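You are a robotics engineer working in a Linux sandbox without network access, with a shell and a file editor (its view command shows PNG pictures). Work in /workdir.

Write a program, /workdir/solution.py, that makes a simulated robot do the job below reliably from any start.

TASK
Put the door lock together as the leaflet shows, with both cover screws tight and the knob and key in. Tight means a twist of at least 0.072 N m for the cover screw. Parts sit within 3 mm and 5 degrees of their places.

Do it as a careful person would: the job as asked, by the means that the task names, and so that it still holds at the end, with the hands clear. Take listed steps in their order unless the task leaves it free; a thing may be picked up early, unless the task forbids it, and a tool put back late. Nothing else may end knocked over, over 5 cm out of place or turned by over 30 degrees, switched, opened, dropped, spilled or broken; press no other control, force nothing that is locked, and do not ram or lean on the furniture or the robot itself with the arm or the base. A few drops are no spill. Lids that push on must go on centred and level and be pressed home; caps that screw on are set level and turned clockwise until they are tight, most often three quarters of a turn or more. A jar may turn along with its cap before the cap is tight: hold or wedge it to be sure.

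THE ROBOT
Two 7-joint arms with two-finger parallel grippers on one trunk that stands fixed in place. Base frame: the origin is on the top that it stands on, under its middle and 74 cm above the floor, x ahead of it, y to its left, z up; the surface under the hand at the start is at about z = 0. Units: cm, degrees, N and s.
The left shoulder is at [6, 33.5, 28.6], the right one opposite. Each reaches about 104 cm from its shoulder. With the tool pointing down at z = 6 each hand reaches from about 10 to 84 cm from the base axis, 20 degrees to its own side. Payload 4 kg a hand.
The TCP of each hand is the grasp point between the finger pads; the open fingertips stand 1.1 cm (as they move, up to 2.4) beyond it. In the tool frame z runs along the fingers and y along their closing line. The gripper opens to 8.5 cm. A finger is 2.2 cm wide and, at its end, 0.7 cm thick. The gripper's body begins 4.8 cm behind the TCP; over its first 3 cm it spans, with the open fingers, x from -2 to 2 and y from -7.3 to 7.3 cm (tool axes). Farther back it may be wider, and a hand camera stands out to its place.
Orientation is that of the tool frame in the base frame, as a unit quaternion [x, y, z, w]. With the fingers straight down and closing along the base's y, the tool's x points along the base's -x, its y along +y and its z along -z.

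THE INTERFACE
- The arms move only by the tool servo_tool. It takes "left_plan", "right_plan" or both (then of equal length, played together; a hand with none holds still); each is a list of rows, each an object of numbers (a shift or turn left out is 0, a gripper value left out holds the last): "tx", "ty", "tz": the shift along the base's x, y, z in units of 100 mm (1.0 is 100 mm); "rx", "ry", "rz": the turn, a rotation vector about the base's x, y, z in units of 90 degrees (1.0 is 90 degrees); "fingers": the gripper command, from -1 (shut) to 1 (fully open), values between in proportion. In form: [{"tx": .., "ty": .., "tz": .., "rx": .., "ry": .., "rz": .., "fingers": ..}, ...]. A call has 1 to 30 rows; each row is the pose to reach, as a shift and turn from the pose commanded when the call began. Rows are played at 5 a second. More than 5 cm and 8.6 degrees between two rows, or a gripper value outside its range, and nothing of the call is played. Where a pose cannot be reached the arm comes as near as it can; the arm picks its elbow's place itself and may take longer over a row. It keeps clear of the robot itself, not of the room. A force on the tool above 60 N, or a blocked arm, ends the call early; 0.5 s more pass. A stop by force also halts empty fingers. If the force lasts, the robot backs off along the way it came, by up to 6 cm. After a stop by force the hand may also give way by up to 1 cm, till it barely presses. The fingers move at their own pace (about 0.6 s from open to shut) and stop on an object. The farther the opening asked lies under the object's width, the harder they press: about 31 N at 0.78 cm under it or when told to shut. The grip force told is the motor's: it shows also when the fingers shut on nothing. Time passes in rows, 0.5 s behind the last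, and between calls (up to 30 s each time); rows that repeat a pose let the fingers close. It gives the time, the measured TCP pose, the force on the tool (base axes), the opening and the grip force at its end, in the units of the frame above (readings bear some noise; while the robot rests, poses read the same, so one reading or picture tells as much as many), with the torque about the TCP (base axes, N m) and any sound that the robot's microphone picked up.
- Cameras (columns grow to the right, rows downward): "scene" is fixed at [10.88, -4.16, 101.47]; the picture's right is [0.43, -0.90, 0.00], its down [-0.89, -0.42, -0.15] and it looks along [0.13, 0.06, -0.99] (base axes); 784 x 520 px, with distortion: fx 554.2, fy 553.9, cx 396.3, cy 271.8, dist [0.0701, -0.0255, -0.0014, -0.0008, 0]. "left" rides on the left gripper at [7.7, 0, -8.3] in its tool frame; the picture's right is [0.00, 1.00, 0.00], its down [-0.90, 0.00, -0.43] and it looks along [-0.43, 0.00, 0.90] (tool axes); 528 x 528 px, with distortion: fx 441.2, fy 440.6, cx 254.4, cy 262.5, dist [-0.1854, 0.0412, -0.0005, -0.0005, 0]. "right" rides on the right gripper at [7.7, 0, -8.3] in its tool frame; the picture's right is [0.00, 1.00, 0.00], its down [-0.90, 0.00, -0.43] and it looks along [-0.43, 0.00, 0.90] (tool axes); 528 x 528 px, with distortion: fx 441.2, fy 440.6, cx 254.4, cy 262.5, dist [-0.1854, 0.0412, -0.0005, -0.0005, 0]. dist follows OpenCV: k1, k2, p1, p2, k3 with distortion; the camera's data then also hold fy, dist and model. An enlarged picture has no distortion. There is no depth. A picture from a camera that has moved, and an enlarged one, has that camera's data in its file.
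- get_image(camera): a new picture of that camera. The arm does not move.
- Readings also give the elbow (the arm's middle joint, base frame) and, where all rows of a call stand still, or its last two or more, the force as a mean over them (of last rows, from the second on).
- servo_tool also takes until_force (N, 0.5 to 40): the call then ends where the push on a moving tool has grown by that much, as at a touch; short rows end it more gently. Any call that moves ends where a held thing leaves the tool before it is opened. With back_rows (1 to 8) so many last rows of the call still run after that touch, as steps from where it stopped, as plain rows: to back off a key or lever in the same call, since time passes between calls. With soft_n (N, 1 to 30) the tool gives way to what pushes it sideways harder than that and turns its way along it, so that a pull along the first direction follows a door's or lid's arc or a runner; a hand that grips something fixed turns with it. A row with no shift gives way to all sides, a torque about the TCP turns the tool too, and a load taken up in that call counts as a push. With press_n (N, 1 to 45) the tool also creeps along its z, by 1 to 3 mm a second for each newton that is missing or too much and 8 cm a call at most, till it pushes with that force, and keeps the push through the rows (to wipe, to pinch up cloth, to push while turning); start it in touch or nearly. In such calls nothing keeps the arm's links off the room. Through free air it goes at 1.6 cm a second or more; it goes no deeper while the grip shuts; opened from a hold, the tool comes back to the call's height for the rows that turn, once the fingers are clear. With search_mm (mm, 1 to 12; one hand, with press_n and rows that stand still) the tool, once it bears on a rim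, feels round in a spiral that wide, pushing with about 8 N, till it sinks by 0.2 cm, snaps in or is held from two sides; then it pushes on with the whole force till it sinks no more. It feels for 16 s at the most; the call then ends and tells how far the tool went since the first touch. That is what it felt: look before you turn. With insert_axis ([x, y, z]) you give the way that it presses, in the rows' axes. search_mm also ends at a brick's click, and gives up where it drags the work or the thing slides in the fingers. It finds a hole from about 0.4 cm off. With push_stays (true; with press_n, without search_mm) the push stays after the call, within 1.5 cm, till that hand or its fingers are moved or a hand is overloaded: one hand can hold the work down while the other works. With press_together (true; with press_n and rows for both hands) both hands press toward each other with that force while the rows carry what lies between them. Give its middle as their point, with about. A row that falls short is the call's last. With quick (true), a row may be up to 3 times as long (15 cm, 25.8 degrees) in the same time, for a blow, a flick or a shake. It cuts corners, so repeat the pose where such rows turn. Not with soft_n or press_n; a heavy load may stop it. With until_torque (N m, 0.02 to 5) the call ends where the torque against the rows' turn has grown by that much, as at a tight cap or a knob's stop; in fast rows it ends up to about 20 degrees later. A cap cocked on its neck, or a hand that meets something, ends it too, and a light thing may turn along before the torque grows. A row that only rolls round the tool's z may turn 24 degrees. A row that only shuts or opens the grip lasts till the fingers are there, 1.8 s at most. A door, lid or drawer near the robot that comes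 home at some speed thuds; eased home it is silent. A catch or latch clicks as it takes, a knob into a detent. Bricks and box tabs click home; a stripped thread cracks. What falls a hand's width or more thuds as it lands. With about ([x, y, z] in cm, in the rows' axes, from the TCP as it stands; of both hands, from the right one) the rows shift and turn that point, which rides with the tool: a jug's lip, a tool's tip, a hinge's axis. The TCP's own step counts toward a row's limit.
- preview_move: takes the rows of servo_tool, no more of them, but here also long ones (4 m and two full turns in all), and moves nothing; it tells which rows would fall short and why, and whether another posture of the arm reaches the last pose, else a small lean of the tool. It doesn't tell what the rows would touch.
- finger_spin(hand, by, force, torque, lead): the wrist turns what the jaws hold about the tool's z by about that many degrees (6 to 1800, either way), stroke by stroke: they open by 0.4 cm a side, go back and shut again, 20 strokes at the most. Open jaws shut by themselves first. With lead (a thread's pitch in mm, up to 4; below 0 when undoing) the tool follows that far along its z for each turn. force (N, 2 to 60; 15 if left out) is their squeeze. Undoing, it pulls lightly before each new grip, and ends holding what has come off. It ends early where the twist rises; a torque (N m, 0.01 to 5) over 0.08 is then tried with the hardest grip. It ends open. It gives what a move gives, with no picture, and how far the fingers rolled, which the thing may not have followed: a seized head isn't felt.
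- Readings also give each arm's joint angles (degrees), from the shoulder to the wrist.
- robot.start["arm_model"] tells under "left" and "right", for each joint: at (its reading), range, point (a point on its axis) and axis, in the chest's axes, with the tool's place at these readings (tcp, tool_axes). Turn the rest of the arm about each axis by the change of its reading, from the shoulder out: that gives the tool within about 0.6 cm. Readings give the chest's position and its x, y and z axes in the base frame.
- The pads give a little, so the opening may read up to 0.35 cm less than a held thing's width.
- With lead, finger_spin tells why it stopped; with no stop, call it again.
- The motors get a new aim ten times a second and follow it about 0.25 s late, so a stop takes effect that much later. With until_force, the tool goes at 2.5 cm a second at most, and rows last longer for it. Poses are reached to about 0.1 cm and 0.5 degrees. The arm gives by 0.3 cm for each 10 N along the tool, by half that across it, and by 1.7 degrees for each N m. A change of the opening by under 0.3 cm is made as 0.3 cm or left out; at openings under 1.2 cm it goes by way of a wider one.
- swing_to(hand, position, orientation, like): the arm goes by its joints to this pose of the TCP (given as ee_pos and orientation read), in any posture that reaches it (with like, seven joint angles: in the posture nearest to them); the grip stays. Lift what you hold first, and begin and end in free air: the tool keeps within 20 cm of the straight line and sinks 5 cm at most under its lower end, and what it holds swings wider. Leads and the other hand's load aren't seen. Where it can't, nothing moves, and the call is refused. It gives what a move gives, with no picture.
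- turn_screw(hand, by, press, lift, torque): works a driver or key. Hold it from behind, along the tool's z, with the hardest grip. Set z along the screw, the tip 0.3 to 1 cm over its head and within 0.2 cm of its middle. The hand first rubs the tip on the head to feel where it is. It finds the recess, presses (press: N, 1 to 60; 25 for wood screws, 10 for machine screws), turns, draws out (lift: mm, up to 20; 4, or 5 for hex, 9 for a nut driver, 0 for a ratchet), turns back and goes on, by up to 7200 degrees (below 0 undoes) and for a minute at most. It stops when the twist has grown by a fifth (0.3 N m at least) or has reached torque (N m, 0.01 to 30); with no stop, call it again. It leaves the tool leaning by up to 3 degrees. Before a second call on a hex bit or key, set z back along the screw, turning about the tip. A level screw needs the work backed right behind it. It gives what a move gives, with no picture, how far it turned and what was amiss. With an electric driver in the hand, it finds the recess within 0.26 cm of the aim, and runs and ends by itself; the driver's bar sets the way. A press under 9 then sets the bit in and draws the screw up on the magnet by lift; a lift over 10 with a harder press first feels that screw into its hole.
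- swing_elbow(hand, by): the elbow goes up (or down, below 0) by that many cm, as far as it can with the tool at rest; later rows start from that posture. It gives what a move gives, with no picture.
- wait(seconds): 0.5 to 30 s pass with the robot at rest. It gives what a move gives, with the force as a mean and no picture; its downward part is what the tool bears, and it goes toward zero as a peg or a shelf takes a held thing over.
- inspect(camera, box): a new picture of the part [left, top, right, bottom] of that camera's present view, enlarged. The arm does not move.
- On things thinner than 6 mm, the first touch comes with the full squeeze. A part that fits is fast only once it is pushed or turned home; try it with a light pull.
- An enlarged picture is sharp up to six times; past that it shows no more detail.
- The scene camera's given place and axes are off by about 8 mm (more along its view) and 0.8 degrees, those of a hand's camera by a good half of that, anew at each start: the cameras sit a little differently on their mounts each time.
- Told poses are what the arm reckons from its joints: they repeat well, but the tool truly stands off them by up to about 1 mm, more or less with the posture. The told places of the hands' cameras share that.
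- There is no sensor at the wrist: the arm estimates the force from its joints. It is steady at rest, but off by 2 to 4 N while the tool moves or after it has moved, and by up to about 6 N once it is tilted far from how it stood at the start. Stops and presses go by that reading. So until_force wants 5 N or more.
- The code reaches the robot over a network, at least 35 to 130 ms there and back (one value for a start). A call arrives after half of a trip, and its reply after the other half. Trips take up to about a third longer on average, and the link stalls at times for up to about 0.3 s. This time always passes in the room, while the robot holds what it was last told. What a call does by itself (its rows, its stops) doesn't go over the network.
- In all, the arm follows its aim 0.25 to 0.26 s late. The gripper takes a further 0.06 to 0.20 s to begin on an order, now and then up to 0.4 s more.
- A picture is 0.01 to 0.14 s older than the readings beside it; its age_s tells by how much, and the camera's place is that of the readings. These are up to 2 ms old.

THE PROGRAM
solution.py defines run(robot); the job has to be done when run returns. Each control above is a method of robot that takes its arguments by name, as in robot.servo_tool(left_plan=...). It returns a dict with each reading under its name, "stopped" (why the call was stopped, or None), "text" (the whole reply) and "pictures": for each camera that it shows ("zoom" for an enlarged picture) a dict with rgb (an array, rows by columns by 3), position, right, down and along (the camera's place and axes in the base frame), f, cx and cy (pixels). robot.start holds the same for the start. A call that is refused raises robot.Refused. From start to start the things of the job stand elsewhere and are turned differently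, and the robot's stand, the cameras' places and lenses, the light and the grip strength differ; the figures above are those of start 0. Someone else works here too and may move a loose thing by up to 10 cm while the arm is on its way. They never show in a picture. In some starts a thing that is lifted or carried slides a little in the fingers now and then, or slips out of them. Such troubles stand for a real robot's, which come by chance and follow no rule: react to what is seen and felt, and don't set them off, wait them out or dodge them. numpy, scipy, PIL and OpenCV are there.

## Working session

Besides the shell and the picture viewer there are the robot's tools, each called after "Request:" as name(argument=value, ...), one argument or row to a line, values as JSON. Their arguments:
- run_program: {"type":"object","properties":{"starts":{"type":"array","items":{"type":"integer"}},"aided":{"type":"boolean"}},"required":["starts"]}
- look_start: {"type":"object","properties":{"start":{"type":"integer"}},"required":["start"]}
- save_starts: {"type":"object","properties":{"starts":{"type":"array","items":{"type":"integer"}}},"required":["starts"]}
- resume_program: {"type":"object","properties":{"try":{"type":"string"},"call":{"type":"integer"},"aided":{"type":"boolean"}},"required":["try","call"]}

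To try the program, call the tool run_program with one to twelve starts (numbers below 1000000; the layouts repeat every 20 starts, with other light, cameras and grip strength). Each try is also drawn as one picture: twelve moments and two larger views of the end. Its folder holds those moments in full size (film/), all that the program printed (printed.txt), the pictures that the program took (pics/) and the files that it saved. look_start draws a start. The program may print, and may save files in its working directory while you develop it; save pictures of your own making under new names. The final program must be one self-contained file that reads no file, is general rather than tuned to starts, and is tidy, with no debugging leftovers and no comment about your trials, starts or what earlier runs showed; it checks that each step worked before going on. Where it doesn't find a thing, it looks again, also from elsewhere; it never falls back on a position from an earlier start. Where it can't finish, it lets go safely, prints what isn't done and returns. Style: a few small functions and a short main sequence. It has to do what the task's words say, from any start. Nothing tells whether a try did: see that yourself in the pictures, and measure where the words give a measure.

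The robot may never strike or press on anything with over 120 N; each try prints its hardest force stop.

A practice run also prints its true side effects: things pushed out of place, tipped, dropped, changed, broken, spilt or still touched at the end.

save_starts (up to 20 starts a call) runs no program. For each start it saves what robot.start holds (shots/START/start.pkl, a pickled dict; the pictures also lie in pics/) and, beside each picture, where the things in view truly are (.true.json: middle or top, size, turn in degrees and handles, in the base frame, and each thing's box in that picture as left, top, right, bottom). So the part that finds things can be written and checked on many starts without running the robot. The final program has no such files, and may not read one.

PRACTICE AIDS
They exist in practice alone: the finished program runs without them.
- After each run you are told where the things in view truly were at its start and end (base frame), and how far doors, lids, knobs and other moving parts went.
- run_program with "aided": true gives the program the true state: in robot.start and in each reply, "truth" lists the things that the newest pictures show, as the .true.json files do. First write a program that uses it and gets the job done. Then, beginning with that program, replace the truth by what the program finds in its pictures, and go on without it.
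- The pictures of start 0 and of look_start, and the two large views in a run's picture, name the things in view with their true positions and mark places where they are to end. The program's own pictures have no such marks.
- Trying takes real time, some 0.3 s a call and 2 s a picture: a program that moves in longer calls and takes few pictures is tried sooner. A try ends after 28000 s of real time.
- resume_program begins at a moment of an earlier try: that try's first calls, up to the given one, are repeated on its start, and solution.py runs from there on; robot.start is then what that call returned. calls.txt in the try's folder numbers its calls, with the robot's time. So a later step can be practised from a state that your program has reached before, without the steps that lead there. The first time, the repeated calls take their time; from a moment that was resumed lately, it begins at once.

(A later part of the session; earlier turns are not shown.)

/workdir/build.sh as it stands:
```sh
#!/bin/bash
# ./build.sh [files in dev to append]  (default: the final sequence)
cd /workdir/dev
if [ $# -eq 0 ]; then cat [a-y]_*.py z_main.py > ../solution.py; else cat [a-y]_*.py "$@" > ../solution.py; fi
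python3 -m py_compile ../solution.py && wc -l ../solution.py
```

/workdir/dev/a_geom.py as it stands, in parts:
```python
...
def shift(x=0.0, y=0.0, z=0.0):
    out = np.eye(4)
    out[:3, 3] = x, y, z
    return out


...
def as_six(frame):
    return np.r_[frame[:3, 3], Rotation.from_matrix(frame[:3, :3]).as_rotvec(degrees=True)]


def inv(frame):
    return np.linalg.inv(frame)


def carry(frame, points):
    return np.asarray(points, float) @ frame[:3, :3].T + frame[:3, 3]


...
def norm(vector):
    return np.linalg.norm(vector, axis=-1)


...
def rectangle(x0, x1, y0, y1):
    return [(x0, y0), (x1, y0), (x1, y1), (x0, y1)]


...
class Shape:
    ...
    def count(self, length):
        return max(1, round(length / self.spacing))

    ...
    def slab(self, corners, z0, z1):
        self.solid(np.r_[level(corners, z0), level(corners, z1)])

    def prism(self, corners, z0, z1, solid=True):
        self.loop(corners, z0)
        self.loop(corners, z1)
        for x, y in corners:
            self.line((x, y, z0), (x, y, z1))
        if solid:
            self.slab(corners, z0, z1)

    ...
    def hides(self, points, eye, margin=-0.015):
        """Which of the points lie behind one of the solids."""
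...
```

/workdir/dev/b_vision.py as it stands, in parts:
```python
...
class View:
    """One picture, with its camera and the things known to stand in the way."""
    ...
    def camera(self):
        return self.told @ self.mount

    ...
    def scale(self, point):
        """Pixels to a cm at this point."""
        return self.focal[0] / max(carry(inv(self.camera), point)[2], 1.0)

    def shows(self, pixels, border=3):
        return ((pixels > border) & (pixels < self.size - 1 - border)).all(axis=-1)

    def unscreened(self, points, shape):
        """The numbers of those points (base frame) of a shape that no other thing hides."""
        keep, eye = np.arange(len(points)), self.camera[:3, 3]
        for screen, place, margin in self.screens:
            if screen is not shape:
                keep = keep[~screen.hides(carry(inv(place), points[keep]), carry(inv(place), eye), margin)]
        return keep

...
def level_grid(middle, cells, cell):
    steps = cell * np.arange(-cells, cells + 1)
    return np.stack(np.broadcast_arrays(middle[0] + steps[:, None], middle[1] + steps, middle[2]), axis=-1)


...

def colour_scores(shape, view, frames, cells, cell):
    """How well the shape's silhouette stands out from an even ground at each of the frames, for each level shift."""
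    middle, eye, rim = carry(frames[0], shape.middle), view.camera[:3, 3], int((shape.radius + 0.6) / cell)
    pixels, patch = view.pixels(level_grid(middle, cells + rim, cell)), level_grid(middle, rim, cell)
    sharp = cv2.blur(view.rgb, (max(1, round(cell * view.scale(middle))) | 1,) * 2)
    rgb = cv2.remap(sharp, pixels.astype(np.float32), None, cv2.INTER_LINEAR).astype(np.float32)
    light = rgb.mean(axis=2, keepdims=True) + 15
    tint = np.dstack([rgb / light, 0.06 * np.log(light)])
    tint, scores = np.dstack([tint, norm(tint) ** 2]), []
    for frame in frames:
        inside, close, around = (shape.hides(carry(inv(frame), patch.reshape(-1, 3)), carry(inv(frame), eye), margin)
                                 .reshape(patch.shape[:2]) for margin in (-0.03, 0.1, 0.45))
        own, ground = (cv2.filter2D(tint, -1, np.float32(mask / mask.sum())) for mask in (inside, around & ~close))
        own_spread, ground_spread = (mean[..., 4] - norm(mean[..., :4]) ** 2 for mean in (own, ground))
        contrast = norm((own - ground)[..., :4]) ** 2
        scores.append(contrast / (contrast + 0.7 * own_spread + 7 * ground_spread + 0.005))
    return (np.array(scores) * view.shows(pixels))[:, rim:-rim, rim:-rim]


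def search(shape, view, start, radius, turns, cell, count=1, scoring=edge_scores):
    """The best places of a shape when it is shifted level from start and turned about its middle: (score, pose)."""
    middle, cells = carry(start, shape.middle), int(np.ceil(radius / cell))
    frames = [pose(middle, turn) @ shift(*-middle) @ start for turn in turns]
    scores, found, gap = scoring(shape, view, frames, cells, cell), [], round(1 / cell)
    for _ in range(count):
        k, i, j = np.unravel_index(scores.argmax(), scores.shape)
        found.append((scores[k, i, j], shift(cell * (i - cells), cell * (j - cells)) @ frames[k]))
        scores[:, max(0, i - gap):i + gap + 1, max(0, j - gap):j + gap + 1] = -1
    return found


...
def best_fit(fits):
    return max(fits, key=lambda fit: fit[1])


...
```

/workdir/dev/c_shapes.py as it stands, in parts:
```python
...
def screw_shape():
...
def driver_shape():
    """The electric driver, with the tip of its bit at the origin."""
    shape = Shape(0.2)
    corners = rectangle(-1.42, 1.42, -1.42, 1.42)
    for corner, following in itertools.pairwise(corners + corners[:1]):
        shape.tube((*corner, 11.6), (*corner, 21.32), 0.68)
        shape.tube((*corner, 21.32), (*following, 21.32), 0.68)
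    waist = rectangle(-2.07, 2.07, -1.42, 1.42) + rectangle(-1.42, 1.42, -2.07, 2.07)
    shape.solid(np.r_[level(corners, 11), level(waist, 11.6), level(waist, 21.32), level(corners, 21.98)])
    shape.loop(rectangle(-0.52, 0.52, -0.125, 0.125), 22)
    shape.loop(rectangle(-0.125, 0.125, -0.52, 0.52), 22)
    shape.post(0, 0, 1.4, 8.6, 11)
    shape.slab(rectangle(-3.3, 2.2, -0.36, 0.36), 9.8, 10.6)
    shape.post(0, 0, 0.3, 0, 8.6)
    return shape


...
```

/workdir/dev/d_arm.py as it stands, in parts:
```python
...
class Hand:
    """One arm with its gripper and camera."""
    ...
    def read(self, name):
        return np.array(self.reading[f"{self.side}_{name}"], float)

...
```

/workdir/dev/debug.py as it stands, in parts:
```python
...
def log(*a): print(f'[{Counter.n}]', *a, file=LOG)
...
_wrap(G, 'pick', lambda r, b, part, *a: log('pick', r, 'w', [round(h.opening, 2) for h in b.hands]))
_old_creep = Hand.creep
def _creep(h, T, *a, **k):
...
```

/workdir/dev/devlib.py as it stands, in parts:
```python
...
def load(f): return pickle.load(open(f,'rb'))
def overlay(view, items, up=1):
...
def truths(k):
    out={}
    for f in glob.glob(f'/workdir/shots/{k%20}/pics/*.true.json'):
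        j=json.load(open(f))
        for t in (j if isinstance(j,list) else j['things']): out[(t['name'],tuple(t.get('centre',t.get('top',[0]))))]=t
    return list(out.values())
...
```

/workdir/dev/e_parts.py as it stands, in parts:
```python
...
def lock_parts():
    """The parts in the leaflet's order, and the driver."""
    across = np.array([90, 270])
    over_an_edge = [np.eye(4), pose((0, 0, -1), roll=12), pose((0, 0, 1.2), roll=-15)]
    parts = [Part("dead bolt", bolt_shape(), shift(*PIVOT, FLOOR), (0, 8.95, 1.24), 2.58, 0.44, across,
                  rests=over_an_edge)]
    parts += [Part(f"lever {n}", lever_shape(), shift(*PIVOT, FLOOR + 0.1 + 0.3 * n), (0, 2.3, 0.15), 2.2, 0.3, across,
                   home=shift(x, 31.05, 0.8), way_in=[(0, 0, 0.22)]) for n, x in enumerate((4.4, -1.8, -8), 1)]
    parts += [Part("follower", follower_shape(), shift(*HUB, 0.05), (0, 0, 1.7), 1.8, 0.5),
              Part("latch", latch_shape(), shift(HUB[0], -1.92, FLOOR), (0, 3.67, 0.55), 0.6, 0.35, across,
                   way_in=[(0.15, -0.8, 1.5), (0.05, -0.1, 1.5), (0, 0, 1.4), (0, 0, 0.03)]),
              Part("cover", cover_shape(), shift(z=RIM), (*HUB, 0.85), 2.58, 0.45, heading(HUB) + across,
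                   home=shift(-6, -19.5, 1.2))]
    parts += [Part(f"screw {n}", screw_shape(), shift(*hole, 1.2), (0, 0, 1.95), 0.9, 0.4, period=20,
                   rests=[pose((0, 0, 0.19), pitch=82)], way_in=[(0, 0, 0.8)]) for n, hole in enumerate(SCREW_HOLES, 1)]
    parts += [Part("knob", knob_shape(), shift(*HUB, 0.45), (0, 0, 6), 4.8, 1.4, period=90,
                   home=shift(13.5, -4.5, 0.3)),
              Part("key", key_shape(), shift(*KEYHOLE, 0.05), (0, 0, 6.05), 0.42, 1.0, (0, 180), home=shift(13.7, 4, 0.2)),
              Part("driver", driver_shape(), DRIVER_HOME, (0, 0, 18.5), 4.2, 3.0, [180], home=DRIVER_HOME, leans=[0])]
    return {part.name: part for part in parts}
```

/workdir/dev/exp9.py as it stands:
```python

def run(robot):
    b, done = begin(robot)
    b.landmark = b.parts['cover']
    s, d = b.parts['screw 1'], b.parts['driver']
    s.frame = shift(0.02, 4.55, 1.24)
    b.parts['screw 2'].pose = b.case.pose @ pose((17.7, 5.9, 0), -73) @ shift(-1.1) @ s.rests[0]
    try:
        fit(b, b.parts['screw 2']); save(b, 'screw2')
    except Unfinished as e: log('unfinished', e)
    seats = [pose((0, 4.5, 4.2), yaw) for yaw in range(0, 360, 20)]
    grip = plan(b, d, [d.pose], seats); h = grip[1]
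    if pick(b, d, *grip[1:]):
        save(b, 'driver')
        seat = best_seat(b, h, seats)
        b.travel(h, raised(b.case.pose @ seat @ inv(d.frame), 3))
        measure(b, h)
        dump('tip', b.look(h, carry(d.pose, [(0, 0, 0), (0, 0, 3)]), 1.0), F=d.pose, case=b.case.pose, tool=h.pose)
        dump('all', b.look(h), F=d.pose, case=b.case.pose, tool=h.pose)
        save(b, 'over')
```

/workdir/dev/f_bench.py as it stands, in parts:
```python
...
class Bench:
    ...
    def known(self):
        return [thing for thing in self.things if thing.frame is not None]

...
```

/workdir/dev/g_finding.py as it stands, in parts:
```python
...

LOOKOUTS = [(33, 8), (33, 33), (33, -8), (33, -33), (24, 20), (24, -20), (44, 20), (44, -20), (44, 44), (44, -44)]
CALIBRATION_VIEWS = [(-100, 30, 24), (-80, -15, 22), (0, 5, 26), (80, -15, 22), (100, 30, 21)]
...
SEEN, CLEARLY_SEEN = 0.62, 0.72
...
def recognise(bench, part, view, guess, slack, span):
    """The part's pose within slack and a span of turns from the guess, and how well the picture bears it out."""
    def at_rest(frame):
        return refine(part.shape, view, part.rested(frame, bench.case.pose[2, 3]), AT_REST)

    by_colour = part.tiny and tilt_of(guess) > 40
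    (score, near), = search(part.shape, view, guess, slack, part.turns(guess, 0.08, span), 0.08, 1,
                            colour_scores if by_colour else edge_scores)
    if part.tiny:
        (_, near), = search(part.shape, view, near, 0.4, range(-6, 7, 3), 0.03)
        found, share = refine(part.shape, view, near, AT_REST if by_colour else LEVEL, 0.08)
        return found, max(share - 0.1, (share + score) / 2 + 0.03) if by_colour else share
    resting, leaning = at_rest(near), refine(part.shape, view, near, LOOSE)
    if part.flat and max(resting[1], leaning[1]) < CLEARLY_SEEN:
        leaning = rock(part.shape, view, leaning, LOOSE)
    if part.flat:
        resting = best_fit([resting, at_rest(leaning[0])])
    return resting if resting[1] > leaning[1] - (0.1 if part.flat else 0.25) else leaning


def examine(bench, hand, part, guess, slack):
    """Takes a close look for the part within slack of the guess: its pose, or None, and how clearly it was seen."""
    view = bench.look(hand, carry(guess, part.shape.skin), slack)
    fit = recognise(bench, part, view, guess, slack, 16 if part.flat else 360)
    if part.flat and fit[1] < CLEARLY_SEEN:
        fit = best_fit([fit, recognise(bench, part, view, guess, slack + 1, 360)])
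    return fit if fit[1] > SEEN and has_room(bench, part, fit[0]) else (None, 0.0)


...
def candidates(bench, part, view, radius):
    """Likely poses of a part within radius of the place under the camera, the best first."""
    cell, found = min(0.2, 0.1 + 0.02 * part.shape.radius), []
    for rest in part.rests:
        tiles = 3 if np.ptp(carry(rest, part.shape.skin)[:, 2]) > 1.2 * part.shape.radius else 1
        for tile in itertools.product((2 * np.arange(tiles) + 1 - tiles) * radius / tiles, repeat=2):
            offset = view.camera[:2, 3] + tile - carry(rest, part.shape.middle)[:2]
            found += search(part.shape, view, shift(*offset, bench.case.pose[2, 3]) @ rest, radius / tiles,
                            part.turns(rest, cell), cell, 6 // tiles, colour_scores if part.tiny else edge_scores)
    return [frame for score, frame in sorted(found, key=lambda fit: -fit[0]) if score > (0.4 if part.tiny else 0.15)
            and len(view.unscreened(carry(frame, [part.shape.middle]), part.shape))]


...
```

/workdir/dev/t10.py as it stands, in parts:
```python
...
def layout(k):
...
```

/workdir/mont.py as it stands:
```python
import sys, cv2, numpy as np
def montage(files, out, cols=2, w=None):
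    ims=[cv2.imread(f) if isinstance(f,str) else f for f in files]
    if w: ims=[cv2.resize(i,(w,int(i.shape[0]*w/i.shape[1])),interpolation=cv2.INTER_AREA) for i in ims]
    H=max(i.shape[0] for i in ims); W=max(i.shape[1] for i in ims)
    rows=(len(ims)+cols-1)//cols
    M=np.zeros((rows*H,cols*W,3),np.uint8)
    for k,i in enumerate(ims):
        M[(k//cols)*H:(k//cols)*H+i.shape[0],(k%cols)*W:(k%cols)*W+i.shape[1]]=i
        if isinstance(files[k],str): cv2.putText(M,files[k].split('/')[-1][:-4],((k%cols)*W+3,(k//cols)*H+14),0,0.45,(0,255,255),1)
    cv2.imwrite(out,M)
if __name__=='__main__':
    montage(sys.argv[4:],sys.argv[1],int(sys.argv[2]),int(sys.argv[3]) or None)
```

```bash
cd /workdir && cp dev/b_vision.py tmp/b_old.py && python3 - <<'EOF'
s=open('dev/b_vision.py').read()
a=s.index('def colour_scores('); b=s.index('def search(')
s=s[:a]+'''def colour_scores(shape, view, frames, cells, cell):
    """How well a small shape's silhouette stands out from the ground at each of the frames, for each level shift."""
    middle, eye, rim = carry(frames[0], shape.middle), view.camera[:3, 3], int((shape.radius + 0.6) / cell)
    pixels, patch = view.pixels(level_grid(middle, cells + rim, cell)), level_grid(middle, rim, cell)
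    sharp = cv2.blur(view.rgb, (max(1, round(cell * view.scale(middle))) | 1,) * 2)
    rgb = cv2.remap(sharp, pixels.astype(np.float32), None, cv2.INTER_LINEAR, borderMode=cv2.BORDER_REPLICATE)
    light = rgb.mean(axis=2, keepdims=True) + 15
    tint = np.uint8(np.dstack([100 * rgb / light, 8 * np.log(light)]).clip(0, 255))
    odd = norm(np.float32(tint) - cv2.medianBlur(tint, round(2 / cell) | 1)) ** 2
    odd, scores = odd / (odd + 100), []
    for frame in frames:
        inside, close, around = (shape.hides(carry(inv(frame), patch.reshape(-1, 3)), carry(inv(frame), eye), margin)
                                 .reshape(patch.shape[:2]) for margin in (-0.03, 0.1, 0.5))
        ring = around & ~close
        scores.append(cv2.filter2D(odd, -1, np.float32(inside / inside.sum() - 1.3 * ring / ring.sum())))
    return (np.array(scores) * view.shows(pixels))[:, rim:-rim, rim:-rim]


'''+s[b:]
open('dev/b_vision.py','w').write(s)
EOF
cat > dev/t15.py <<'EOF'
exec(open('/workdir/dev/t10.py').read().split("if __name__")[0])
import sys
def wide(run):
    for f in sorted(glob.glob(f'{run}/pics/*_[lr]*.json')):
        j=json.load(open(f))
        if j['along'][2]<-.99 and j['position'][2]>40: yield f[:-5],dict(j,rgb=cv2.imread(f[:-5]+'.png')[:,:,::-1].copy())
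for run in sys.argv[1:]:
    k=int(run.split('start')[1]); b=layout(k); p=b.parts['screw 1']; tr=[np.array(x['centre']) for x in truths(k) if x['name']=='cover screw']
    p.frame=b.parts['screw 2'].frame=None; seen=set()
    for f,pic in wide(run):
        key=tuple(np.round(np.array(pic['position'][:2])/3))
        if key in seen: continue
        seen.add(key); v=View(pic,screens=[(t.shape,t.pose,-.08) for t in b.known()])
        sc={}; _s=search
        def search(*a):
            r=_s(*a); sc.update({id(F):s for s,F in r}); return r
        C=candidates(b,p,v,24); search=_s
        print(k,f[-9:],np.round(pic['position'][:2]),[int(bool(v.shows(v.pixels(x),8)))*len(v.unscreened(x[None],p.shape)) for x in tr],' '.join(('*' if min(norm(carry(F,p.shape.middle)[:2]-x[:2]) for x in tr)<1.4 else '')+f'{sc[id(F)]:.2f}' for F in C))
EOF
sed -i 's/score > (0.4 if part.tiny else 0.15)/score > (0.2 if part.tiny else 0.15)/' dev/g_finding.py; python3 dev/t15.py runs/013_start6 runs/013_start2 runs/009_start29 runs/009_start32
```

```text
6 /009_left [33.  8.] [0, 1] 0.24
6 /060_left [33. 33.] [0, 0] 0.22 0.22 0.20
6 065_right [33. -8.] [1, 1] 0.39 0.36 0.33 0.33 0.30
6 072_right [ 34. -33.] [1, 0] 0.24
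6 /079_left [24. 20.] [0, 0] 0.28
6 087_right [ 24. -21.] [1, 1] 
6 /095_left [44. 20.] [0, 1] 0.30 0.29
6 101_right [ 45. -21.] [1, 1] 0.38 0.36 0.34
6 /107_left [44. 44.] [0, 0] 0.22
6 114_right [ 44. -44.] [0, 0] 0.29 0.28 0.27 0.27 0.22
2 /008_left [33.  8.] [1, 1] 0.27 0.27 0.25
2 /048_left [32.  7.] [1, 1] 0.28 0.28 0.27 0.27
2 /067_left [32. 32.] [0, 0] 0.25 0.25 0.24 0.24
2 073_right [33. -8.] [1, 1] 0.32 0.29
2 077_right [ 33. -33.] [1, 1] 0.39 0.31 0.30 0.27 0.22
2 /084_left [24. 19.] [0, 0] 0.35 0.29 0.28 0.27 0.26 0.24
2 093_right [ 24. -20.] [1, 1] 0.26
2 /100_left [44. 19.] [0, 0] 0.31 0.28
2 106_right [ 44. -20.] [1, 1] 0.43 0.37 0.35 0.35 0.34 0.33
2 /111_left [43. 43.] [0, 0] 0.25 0.22
2 117_right [ 44. -44.] [0, 0] 0.31 0.30 0.29 0.23 0.22
29 /007_left [33.  8.] [1, 0] 
29 053_right [34. -8.] [1, 1] 0.44 0.37 0.36 0.35
29 064_right [ 34. -33.] [0, 1] 0.28 0.27 0.24 0.21
29 /089_left [33. 33.] [0, 0] 0.26 0.25 0.20
32 /005_left [33.  8.] [1] 0.24 0.22
32 009_right [33. -8.] [1] 0.41 0.36 0.31
32 069_right [ 33. -33.] [0] 
32 /094_left [33. 33.] [0] 
```

```bash
cd /workdir && sed -i 's|np.dstack(\[100 \* rgb / light,|np.dstack([rgb / light * 100,|' dev/b_vision.py; python3 dev/t15.py runs/013_start6 runs/013_start2 runs/009_start29 runs/009_start32
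```

```text
6 /009_left [33.  8.] [0, 1] 0.66 0.64 0.63 0.60 0.56
6 /060_left [33. 33.] [0, 0] 0.67 0.64 0.63 0.59 0.56 0.56
6 065_right [33. -8.] [1, 1] 0.63 *0.62 0.61 0.57
6 072_right [ 34. -33.] [1, 0] *0.72 0.63 0.57 0.56
6 /079_left [24. 20.] [0, 0] 0.64 0.63 0.59 0.58
6 087_right [ 24. -21.] [1, 1] 0.56 *0.55
6 /095_left [44. 20.] [0, 1] 0.66 0.63 0.63 0.62
6 101_right [ 45. -21.] [1, 1] *0.78 0.60 0.59 0.56
6 /107_left [44. 44.] [0, 0] 0.69 0.64 0.61 0.60 0.59 0.59
6 114_right [ 44. -44.] [0, 0] 0.66 0.59 0.55
2 /008_left [33.  8.] [1, 1] *0.70 0.65 0.60 0.59 0.58
2 /048_left [32.  7.] [1, 1] *0.69 0.64 0.59 0.59 0.58
2 /067_left [32. 32.] [0, 0] 0.60 0.59 0.58 0.55 0.55 0.55
2 073_right [33. -8.] [1, 1] *0.71 0.60 0.59 0.58
2 077_right [ 33. -33.] [1, 1] *0.68 0.62 0.62 0.62
2 /084_left [24. 19.] [0, 0] 0.63 0.60 0.59 0.56 0.55
2 093_right [ 24. -20.] [1, 1] *0.67 0.59
2 /100_left [44. 19.] [0, 0] 0.57 0.57 0.56 0.56 0.56 0.55
2 106_right [ 44. -20.] [1, 1] *0.79 0.62 0.61 0.61 0.59 0.59
2 /111_left [43. 43.] [0, 0] 0.60 0.59 0.55 0.55 0.53
2 117_right [ 44. -44.] [0, 0] 0.63 0.59 0.58 0.56
29 /007_left [33.  8.] [1, 0] *0.69 0.60
29 053_right [34. -8.] [1, 1] *0.77 *0.74 0.67 0.66 0.65
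29 064_right [ 34. -33.] [0, 1] *0.72 0.63 0.63
29 /089_left [33. 33.] [0, 0] 0.59 0.55 0.55 0.53
32 /005_left [33.  8.] [1] *0.70 0.62 0.60 0.60 0.57
32 009_right [33. -8.] [1] *0.74 0.59 0.57 0.57 0.51
32 069_right [ 33. -33.] [0] 0.64 0.56 0.51
32 /094_left [33. 33.] [0] 0.61 0.57 0.57 0.57 0.57 0.56
```

```bash
cd /workdir && cat > dev/t16.py <<'EOF'
exec(open('/workdir/dev/devlib.py').read())
ims=[]
for f,x in [('013_start6/pics/009_left',(51.7,-.6)),('013_start6/pics/065_right',(51.7,-.6)),('013_start6/pics/095_left',(51.7,-.6)),('013_start6/pics/101_right',(51.7,-.6)),('013_start2/pics/073_right',(51.2,-11.6)),('013_start2/pics/106_right',(51.2,-11.6))]:
    j=json.load(open(f'runs/{f}.json')); v=View(dict(j,rgb=cv2.imread(f'runs/{f}.png')[:,:,::-1].copy()))
    cell=.125; px=v.pixels(level_grid((*x,1.3),40,cell)).astype(np.float32)
    rgb=cv2.remap(v.rgb,px,None,cv2.INTER_LINEAR); light=rgb.mean(axis=2,keepdims=True)+15
    tint=np.uint8(np.dstack([rgb/light*100,8*np.log(light)]).clip(0,255))
    odd=norm(np.float32(tint)-cv2.medianBlur(tint,17))**2; odd=odd/(odd+100)
    ims.append(cv2.resize(np.r_[rgb[:,:,::-1],np.uint8(np.dstack([odd*255]*3))],None,fx=3.6,fy=3.6,interpolation=cv2.INTER_NEAREST))
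cv2.imwrite('tmp/m.png',np.hstack(ims))
EOF
python3 dev/t16.py
```

```text
(no output)
```

View /workdir/tmp/m.png

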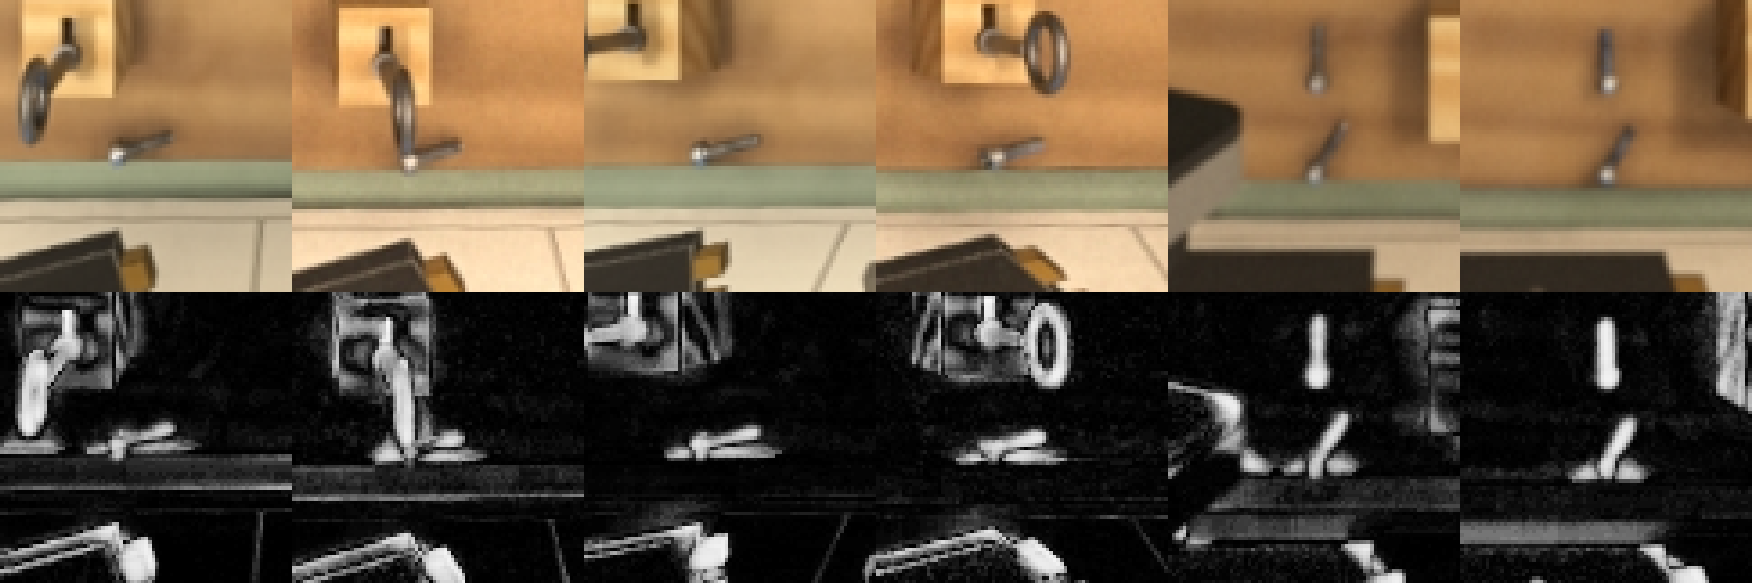

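```bash
cd /workdir && python3 - <<'EOF'
s=open('dev/b_vision.py').read()
s=s.replace('''    odd, scores = odd / (odd + 100), []
''','''    grey = np.clip((65 - (np.float32(tint[..., 0]) - tint[..., 2])) / 25, 0, 1)
    odd, scores = grey * odd / (odd + 60), []
''').replace("How well a small shape's silhouette stands out from the ground at each of the frames, for each level shift.","How well a small steel shape stands out from the ground at each of the frames, for each level shift.")
open('dev/b_vision.py','w').write(s)
s=open('dev/t16.py').read()
s=s.replace('odd=odd/(odd+100)','odd=odd/(odd+60)*np.clip((65-(np.float32(tint[...,0])-tint[...,2]))/25,0,1); print(np.percentile(np.float32(tint[:35,:,0])-tint[:35,:,2],[5,50,95]))')
open('dev/t16.py','w').write(s)
EOF
python3 dev/t15.py runs/013_start6 runs/013_start2 runs/009_start29 runs/009_start32; python3 dev/t16.py
```

```text
6 /009_left [33.  8.] [0, 1] 0.65 0.64
6 /060_left [33. 33.] [0, 0] 0.65
6 065_right [33. -8.] [1, 1] *0.80
6 072_right [ 34. -33.] [1, 0] *0.77 0.70 0.64 0.62 0.62
6 /079_left [24. 20.] [0, 0] 0.63 0.61 0.61 0.59
6 087_right [ 24. -21.] [1, 1] 
6 /095_left [44. 20.] [0, 1] 0.64 0.63 *0.63 0.61
6 101_right [ 45. -21.] [1, 1] *0.86 0.73 *0.72 0.68
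6 /107_left [44. 44.] [0, 0] 0.67 0.58 0.57 0.53
6 114_right [ 44. -44.] [0, 0] 0.63
2 /008_left [33.  8.] [1, 1] *0.80 0.67 0.66 *0.65 0.65
2 /048_left [32.  7.] [1, 1] *0.79 0.71 0.66 0.66
2 /067_left [32. 32.] [0, 0] 0.65 0.63 0.62 0.62
2 073_right [33. -8.] [1, 1] *0.75 0.72 *0.65 0.62
2 077_right [ 33. -33.] [1, 1] *0.78 *0.69
2 /084_left [24. 19.] [0, 0] 0.67 0.64 0.60 0.59
2 093_right [ 24. -20.] [1, 1] *0.74
2 /100_left [44. 19.] [0, 0] 0.65 0.64 0.63 0.63
2 106_right [ 44. -20.] [1, 1] *0.86 *0.75 0.64
2 /111_left [43. 43.] [0, 0] 0.65 0.63 0.58 0.57 0.56
2 117_right [ 44. -44.] [0, 0] 0.71 0.65 0.64 0.62
29 /007_left [33.  8.] [1, 0] *0.78 0.61
29 053_right [34. -8.] [1, 1] *0.86 *0.82 0.62
29 064_right [ 34. -33.] [0, 1] *0.80
29 /089_left [33. 33.] [0, 0] 0.61 0.59 0.57 0.56
32 /005_left [33.  8.] [1] *0.79 0.62 0.57 0.56 0.56 0.54
32 009_right [33. -8.] [1] *0.83 0.66 0.62 0.60 0.60
32 069_right [ 33. -33.] [0] 0.77
32 /094_left [33. 33.] [0] 0.61 0.60 0.58 0.58 0.57 0.57
[43. 62. 67.]
[53. 72. 77.]
[50.  62.  72.3]
[51. 72. 82.]
[38. 69. 73.]
[62.  69.  88.3]
```

```bash
cd /workdir && sed -i 's/grey = np.clip((65 - /grey = np.clip((60 - /' dev/b_vision.py && sed -i 's|cell, 6 // tiles, colour|cell, 12 // tiles ** 2 + 1, colour|' dev/g_finding.py && sed -i "s|+f'{sc\[id(F)\]:.2f}' for F in C))|+f'{sc[id(F)]:.2f}'+str(carry(inv(b.case.pose)@F,p.shape.middle)[:2].round().astype(int).tolist()).replace(' ','') for F in C[:5]))|" dev/t15.py && python3 dev/t15.py runs/013_start6 runs/013_start2 runs/009_start32
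```

```text
6 /009_left [33.  8.] [0, 1] 0.68[16,2] 0.65[-11,18] 0.65[15,14] 0.64[-23,34] 0.62[18,35]
6 /060_left [33. 33.] [0, 0] 0.65[-22,59] 0.61[-11,19]
6 065_right [33. -8.] [1, 1] *0.80[15,-17] 0.68[17,5] 0.67[15,14] 0.64[-11,18]
6 072_right [ 34. -33.] [1, 0] *0.70[15,-17] 0.68[1,-36] 0.64[3,-36] 0.61[4,-36] 0.60[6,-36]
6 /079_left [24. 20.] [0, 0] 0.63[9,46] 0.61[-31,35] 0.61[9,45] 0.59[3,3] 0.58[14,45]
6 087_right [ 24. -21.] [1, 1] 0.53[9,-23]
6 /095_left [44. 20.] [0, 1] *0.65[18,6] 0.64[-11,18] 0.64[14,14] 0.63[-12,46] 0.61[29,45]
6 101_right [ 45. -21.] [1, 1] *0.83[15,-17] *0.73[18,6] 0.73[1,-36] 0.67[15,7] 0.62[2,-36]
6 /107_left [44. 44.] [0, 0] 0.67[-11,71] 0.58[29,70] 0.56[19,72] 0.53[29,69] 0.50[-14,69]
6 114_right [ 44. -44.] [0, 0] 0.61[8,-35] 0.61[33,-49] 0.61[27,-52] 0.56[-9,-49] 0.54[4,-51]
2 /008_left [33.  8.] [1, 1] *0.79[14,-11] 0.72[16,2] 0.70[13,18] 0.68[12,14] 0.66[-24,18]
2 /048_left [32.  7.] [1, 1] *0.79[14,-11] 0.73[4,-15] 0.70[16,2] 0.67[-6,6] 0.66[-25,18]
2 /067_left [32. 32.] [0, 0] 0.68[15,16] 0.67[-10,34] 0.66[11,13] 0.65[11,16] 0.62[-12,12]
2 073_right [33. -8.] [1, 1] 0.75[17,6] *0.67[14,-10] 0.63[16,15] *0.62[18,-10] 0.61[-11,13]
2 077_right [ 33. -33.] [1, 1] *0.74[14,-10] *0.72[17,-10] 0.63[21,-40] 0.62[-25,-50] 0.59[-19,-51]
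2 /084_left [24. 19.] [0, 0] 0.68[-12,12] 0.64[-34,30] 0.63[12,13] 0.59[-3,-1] 0.57[12,16]
2 093_right [ 24. -20.] [1, 1] *0.67[14,-10] 0.57[8,-25]
2 /100_left [44. 19.] [0, 0] 0.69[14,0] 0.66[3,34] 0.66[11,13] 0.64[-3,34] 0.64[13,19]
2 106_right [ 44. -20.] [1, 1] *0.85[14,-10] *0.74[17,-10] 0.64[-2,1] 0.62[32,-27] 0.61[-14,-37]
2 /111_left [43. 43.] [0, 0] 0.66[13,30] 0.63[-14,54] 0.63[13,21] 0.58[30,53] 0.57[31,66]
2 117_right [ 44. -44.] [0, 0] 0.71[1,-34] 0.66[26,-54] 0.65[32,-51] 0.62[26,-50] 0.60[2,-34]
32 /005_left [33.  8.] [1] *0.82[9,13] 0.62[-22,36] 0.57[-23,48] 0.57[-12,25] 0.56[20,48]
32 009_right [33. -8.] [1] *0.82[9,13] 0.72[17,3] 0.65[16,27] 0.64[14,27] 0.63[6,7]
32 069_right [ 33. -33.] [0] 0.78[17,-17] 0.57[-21,-26] 0.57[6,-6] 0.55[-2,1] 0.54[16,7]
32 /094_left [33. 33.] [0] 0.61[-18,59] 0.61[-15,27] 0.58[15,58] 0.57[13,26] 0.57[-23,74]
```

```bash
cd /workdir && python3 - <<'EOF'
def sub(f, a, b, n=1):
    s=open(f).read(); assert s.count(a)>=1, (f,a); open(f,'w').write(s.replace(a,b) if n==0 else s.replace(a,b,n))
sub('dev/g_finding.py','score > (0.2 if part.tiny','score > (0.55 if part.tiny')
sub('dev/g_finding.py','[(33, 8), (33, 33), (33, -8), (33, -33), (24, 20), (24, -20), (44, 20), (44, -20), (44, 44), (44, -44)]','[(33, 8), (33, 33), (33, -8), (44, -20), (33, -33), (44, 20), (24, 20), (24, -20), (44, 44), (44, -44)]')
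sub('dev/g_finding.py','''    fit = recognise(bench, part, view, guess, slack, 16 if part.flat else 360)
    if part.flat and fit[1] < CLEARLY_SEEN:
        fit = best_fit([fit, recognise(bench, part, view, guess, slack + 1, 360)])
''','''    fit = recognise(bench, part, view, guess, slack, 16)
    if fit[1] < CLEARLY_SEEN or not part.flat:
        turned = recognise(bench, part, view, guess, slack + 0.5, 360)
        fit = turned if turned[1] > fit[1] + 0.05 else fit
''')
sub('dev/g_finding.py','(share + score) / 2 + 0.03)','(share + score) / 2)')
sub('dev/e_parts.py','(0, 0, 18.5), 4.2, 3.0','(0, 0, 20.2), 4.2, 1.7')
sub('dev/c_shapes.py','    shape.slab(rectangle(-3.3, 2.2, -0.36, 0.36), 9.8, 10.6)','    shape.prism(rectangle(-3.3, 2.2, -0.36, 0.36), 9.8, 10.6)')
sub('dev/debug.py','_old_creep =',"""_old_open = Hand.set_opening
def _open(h, w):
    _old_open(h, w)
    if w == 0: log('shut', h.opening, h.read('grasp_force'))
Hand.set_opening = _open
_old_creep =""")
EOF
./build.sh debug.py exp9.py; sed -i 's/Counter.n = st\[.n.\]/Counter.n = int(os.environ.get("N0", 0)) or st["n"]/' /dev/null
```

```text
1362 ../solution.pysed: couldn't edit /dev/null: not a regular file
```

Request:
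resume_program(
  try="017_start6",
  call=386,
  aided=true,
)

```text
start 6: the program ran to its end; ended at 698 s after 74 calls; force stops 0; side effects: lock tools power is still touched; picture: runs/019_start6/film.png
truly, at the start (base frame, cm): dead bolt middle [21.5, 12.3, 1.9], turned 177.0 degrees; lock lever middle [26.0, 26.2, 2.0], turned -90.0 degrees; lock lever middle [32.2, 26.2, 2.0], turned -90.0 degrees; lock lever middle [38.4, 26.2, 2.0], turned -90.0 degrees; latch follower middle [38.6, 17.0, 2.2], turned -39.0 degrees; spring latch middle [47.2, 14.2, 1.9], turned -73.0 degrees; lock cover middle [28.0, -26.0, 2.9], turned -90.0 degrees; door knob middle [45.5, -15.6, 4.8], turned -5.0 degrees; door key middle [47.7, -2.5, 4.8], turned -90.0 degrees; cover screw middle [48.5, -22.8, 1.3], turned -79.0 degrees; cover screw middle [51.7, -0.6, 1.3], turned 41.0 degrees; electric cross screwdriver middle [46.9, -31.5, 16.9], turned -90.0 degrees; way bar (green end pushed in: it drives in; red: o middle [46.4, -31.5, 11.8], slid to 0.5 (shut -0.5, open 0.5); lock leaflet middle [63.7, -6.5, 13.3], turned -90.0 degrees; lock work board middle [36.5, -6.5, 2.3], turned -90.0 degrees; lock case middle [34.0, -6.5, 2.5], turned -90.0 degrees
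truly, at the end (base frame, cm): dead bolt middle [31.6, -2.5, 2.3], turned -90.0 degrees; lock lever middle [31.5, -4.9, 2.6], turned -90.0 degrees; lock lever middle [31.5, -4.8, 2.3], turned -90.0 degrees; lock lever middle [31.6, -4.9, 2.0], turned -90.0 degrees; latch follower middle [36.4, -9.3, 2.3], turned -90.0 degrees; spring latch middle [36.4, -4.2, 2.3], turned -90.0 degrees; lock cover middle [33.9, -6.5, 4.0], turned -90.0 degrees; door knob middle [45.5, -15.6, 4.8], turned -5.0 degrees; door key middle [47.7, -2.5, 4.8], turned -90.0 degrees; cover screw middle [33.9, -2.0, 3.3], turned -93.0 degrees; cover screw middle [29.3, 13.7, 1.3], turned -10.0 degrees; electric cross screwdriver middle [33.9, -2.2, 23.4], turned -90.0 degrees; way bar (green end pushed in: it drives in; red: o middle [33.4, -2.2, 18.3], slid to 0.5 (shut -0.5, open 0.5); electric cross screwdriver shaft middle [33.9, -2.1, 13.0], turned to -0.0 degrees (shut 0.0, open 360.0); lock case middle [34.0, -6.5, 2.5], turned -90.0 degrees; lock work board middle [36.5, -6.5, 2.3], turned -90.0 degrees
truly, parts that move: way bar (green end pushed in: it drives in; red: o slides from -5 (shut) to 5 (open) mm: 5 at the start, 5 to 5 on the way, 5 at the end; electric cross screwdriver shaft turns from 0 (shut) to 360 (open) degrees: -0 at the start, -0 to -0 on the way, -0 at the end
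```

```bash
cd /workdir && cut -c1-250 runs/019_start6/log.txt
```

```text
[324] PLAN screw 2 none
[324] PLAN screw 2 -4.00 22.00 0.19 | 81.8 49.4 -94.1 left [ 62.5 -27.    2.5]
[324] PLAN screw 2 17.38 6.95 0.19 | 51.7 69.9 -59.5 right [-72.7 -30.    1.6]
[330] examine screw 2 r 0.81 0.81 17.60 7.08 0.25 | 54.3 68.6 -62.4 0.72
[332] examine screw 2 r 0.87 0.86 17.57 7.14 0.25 | 54.3 68.6 -62.5 0.77
[334] creep 1.68 True left [0.02 0.04 0.  ] F [0.6 1.6 0.4]
[335] shut 0.88 42.5
[335] pick True w [1.31, 0.88]
[337]  reg 0.78 0.69 -0.04 0.03 0.06 | -0.0 -0.0 -0.0
[338] measure 0.91 0.90 hand -0.04 -0.02 0.04 | -1.2 -0.4 -0.3  off -0.98 27.75 1.57 | 80.6 50.2 -93.4 w 0.88 
[341]  reg 0.18 0.12 0.00 -0.00 0.00 | -0.0 -0.0 0.0
[342] measure 0.85 0.82 hand -0.02 0.01 -0.01 | -0.1 -0.0 -0.0  off -0.95 27.81 0.11 | 82.2 49.3 -93.9 w 0.88 
[345] creep 0.29 True left [0.   0.   0.01] F [0.2 1.  0.6]
[346]  reg 0.15 0.14 0.00 -0.00 0.00 | -0.0 -0.0 0.0
[347] measure 0.80 0.81 hand 0.00 0.02 -0.07 | -0.1 0.3 -0.0  off -0.95 27.84 -0.22 | 81.9 49.3 -94.0 w 0.88 
[349]  reg 0.38 0.28 0.00 -0.00 0.00 | -0.0 -0.0 0.0
[350] measure 0.89 0.89 hand -0.01 -0.02 -0.04 | -0.1 0.2 -0.0  off -0.94 27.87 0.15 | 82.1 49.6 -93.8 w 0.88 
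[353]  reg 0.31 0.28 0.00 -0.00 0.00 | -0.0 -0.0 0.0
[354] measure 0.85 0.86 hand -0.03 0.00 0.02 | 0.1 -0.0 0.0  off -0.95 27.85 0.13 | 82.1 49.4 -93.8 w 0.88 
[357] creep 0.34 True left [ 0.03 -0.05 -0.01] F [-0.2  1.3 -0.5]
[358]  reg 0.09 0.00 0.00 -0.00 0.00 | -0.0 -0.0 0.0
[359] measure 0.83 0.83 hand -0.02 -0.03 -0.02 | -0.1 0.2 -0.0  off -1.00 27.79 -0.20 | 81.7 49.9 -94.1 w 0.88 
[361]  reg 0.39 0.27 0.00 -0.00 0.00 | -0.0 -0.0 0.0
[362] measure 0.85 0.83 hand 0.01 0.09 -0.02 | 0.4 0.0 0.1  off -0.99 27.91 0.13 | 82.0 49.6 -94.3 w 0.88 
[365]  reg 0.36 0.30 0.00 -0.00 0.00 | -0.0 -0.0 0.0
[366] measure 0.88 0.87 hand -0.01 -0.06 -0.00 | -0.4 -0.0 -0.1  off -1.02 27.78 0.08 | 81.3 49.7 -94.4 w 0.88 
[369] creep 0.30 True left [ 0.05 -0.03  0.01] F [-0.2  0.9  0.2]
[370]  reg 0.24 0.17 0.00 -0.00 0.00 | -0.0 -0.0 0.0
[371] measure 0.82 0.82 hand -0.02 0.00 0.00 | 0.1 0.1 0.0  off -0.97 27.76 -0.19 | 81.8 49.4 -94.8 w 0.88 
[373]  reg 0.44 0.35 0.00 -0.00 0.00 | -0.0 -0.0 0.0
[374] measure 0.88 0.88 hand 0.00 0.00 -0.03 | 0.0 -0.1 -0.0  off -0.99 27.75 0.03 | 81.7 49.3 -94.8 w 0.88 
[377]  reg 0.47 0.39 0.00 -0.00 0.00 | -0.0 -0.0 0.0
[378] measure 0.83 0.83 hand 0.01 -0.03 -0.04 | -0.0 0.2 -0.0  off -0.99 27.81 0.03 | 82.2 49.5 -93.6 w 0.88 
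[381] creep 0.40 True left [-0.02  0.03 -0.12] F [0.2 0.9 0.3]
[382]  reg 0.27 0.20 0.00 -0.00 0.00 | -0.0 -0.0 0.0
[383] measure 0.80 0.80 hand -0.03 0.02 0.04 | 0.0 0.1 -0.0  off -1.02 27.78 -0.30 | 81.7 49.2 -94.1 w 0.88 
[384] unfinished the screw 2 does not go in
[384] PLAN driver 13.00 -25.00 0.60 | -0.0 -0.0 0.0 right [180.    0.    5.8]
[387] examine driver r 0.81 (4: 0.82) 0.76 13.00 -24.95 0.70 | -0.0 -0.1 -0.2 0.81
[389] examine driver r 0.86 (4: 0.86) 0.86 13.04 -24.95 0.69 | -0.0 -0.2 -0.2 0.86
[391] creep 4.06 True left [ 0.   -0.01 -0.  ] F [0.4 0.7 0.7]
[392] shut 4.19 42.4
[392] pick True w [1.31, 4.19]
[392] ===== driver t 690.3
[395]  reg 0.89 0.89 -0.04 0.02 -0.01 | -0.0 0.0 -0.3
[396] measure 0.86 0.85 hand -0.05 -0.03 0.03 | 0.2 0.1 -0.1  off -13.05 29.38 6.55 | 0.2 0.2 0.3 w 4.19 
[398] ===== over t 697.2
```

```bash
cd /workdir && cat > dev/t17.py <<'EOF'
exec(open('/workdir/dev/devlib.py').read())
from mont import montage
ims=[]
for n in ('all','tip'):
    d=load(f'{sys.argv[1]}/{n}.pkl'); v=View(d['pic'],d['mount'])
    ims.append(overlay(v,[(driver_shape(),d['F']),(screw_shape(),d['case']@shift(.02,4.55,1.24))],2))
print(as_six(inv(d['tool'])@d['F']))
montage(ims,'tmp/m.png',2,900)
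EOF
python3 dev/t17.py runs/019_start6
```

```text
[   0.01247334    0.08726688   20.71583042 -179.93307164    0.16383859    0.10011062]
```

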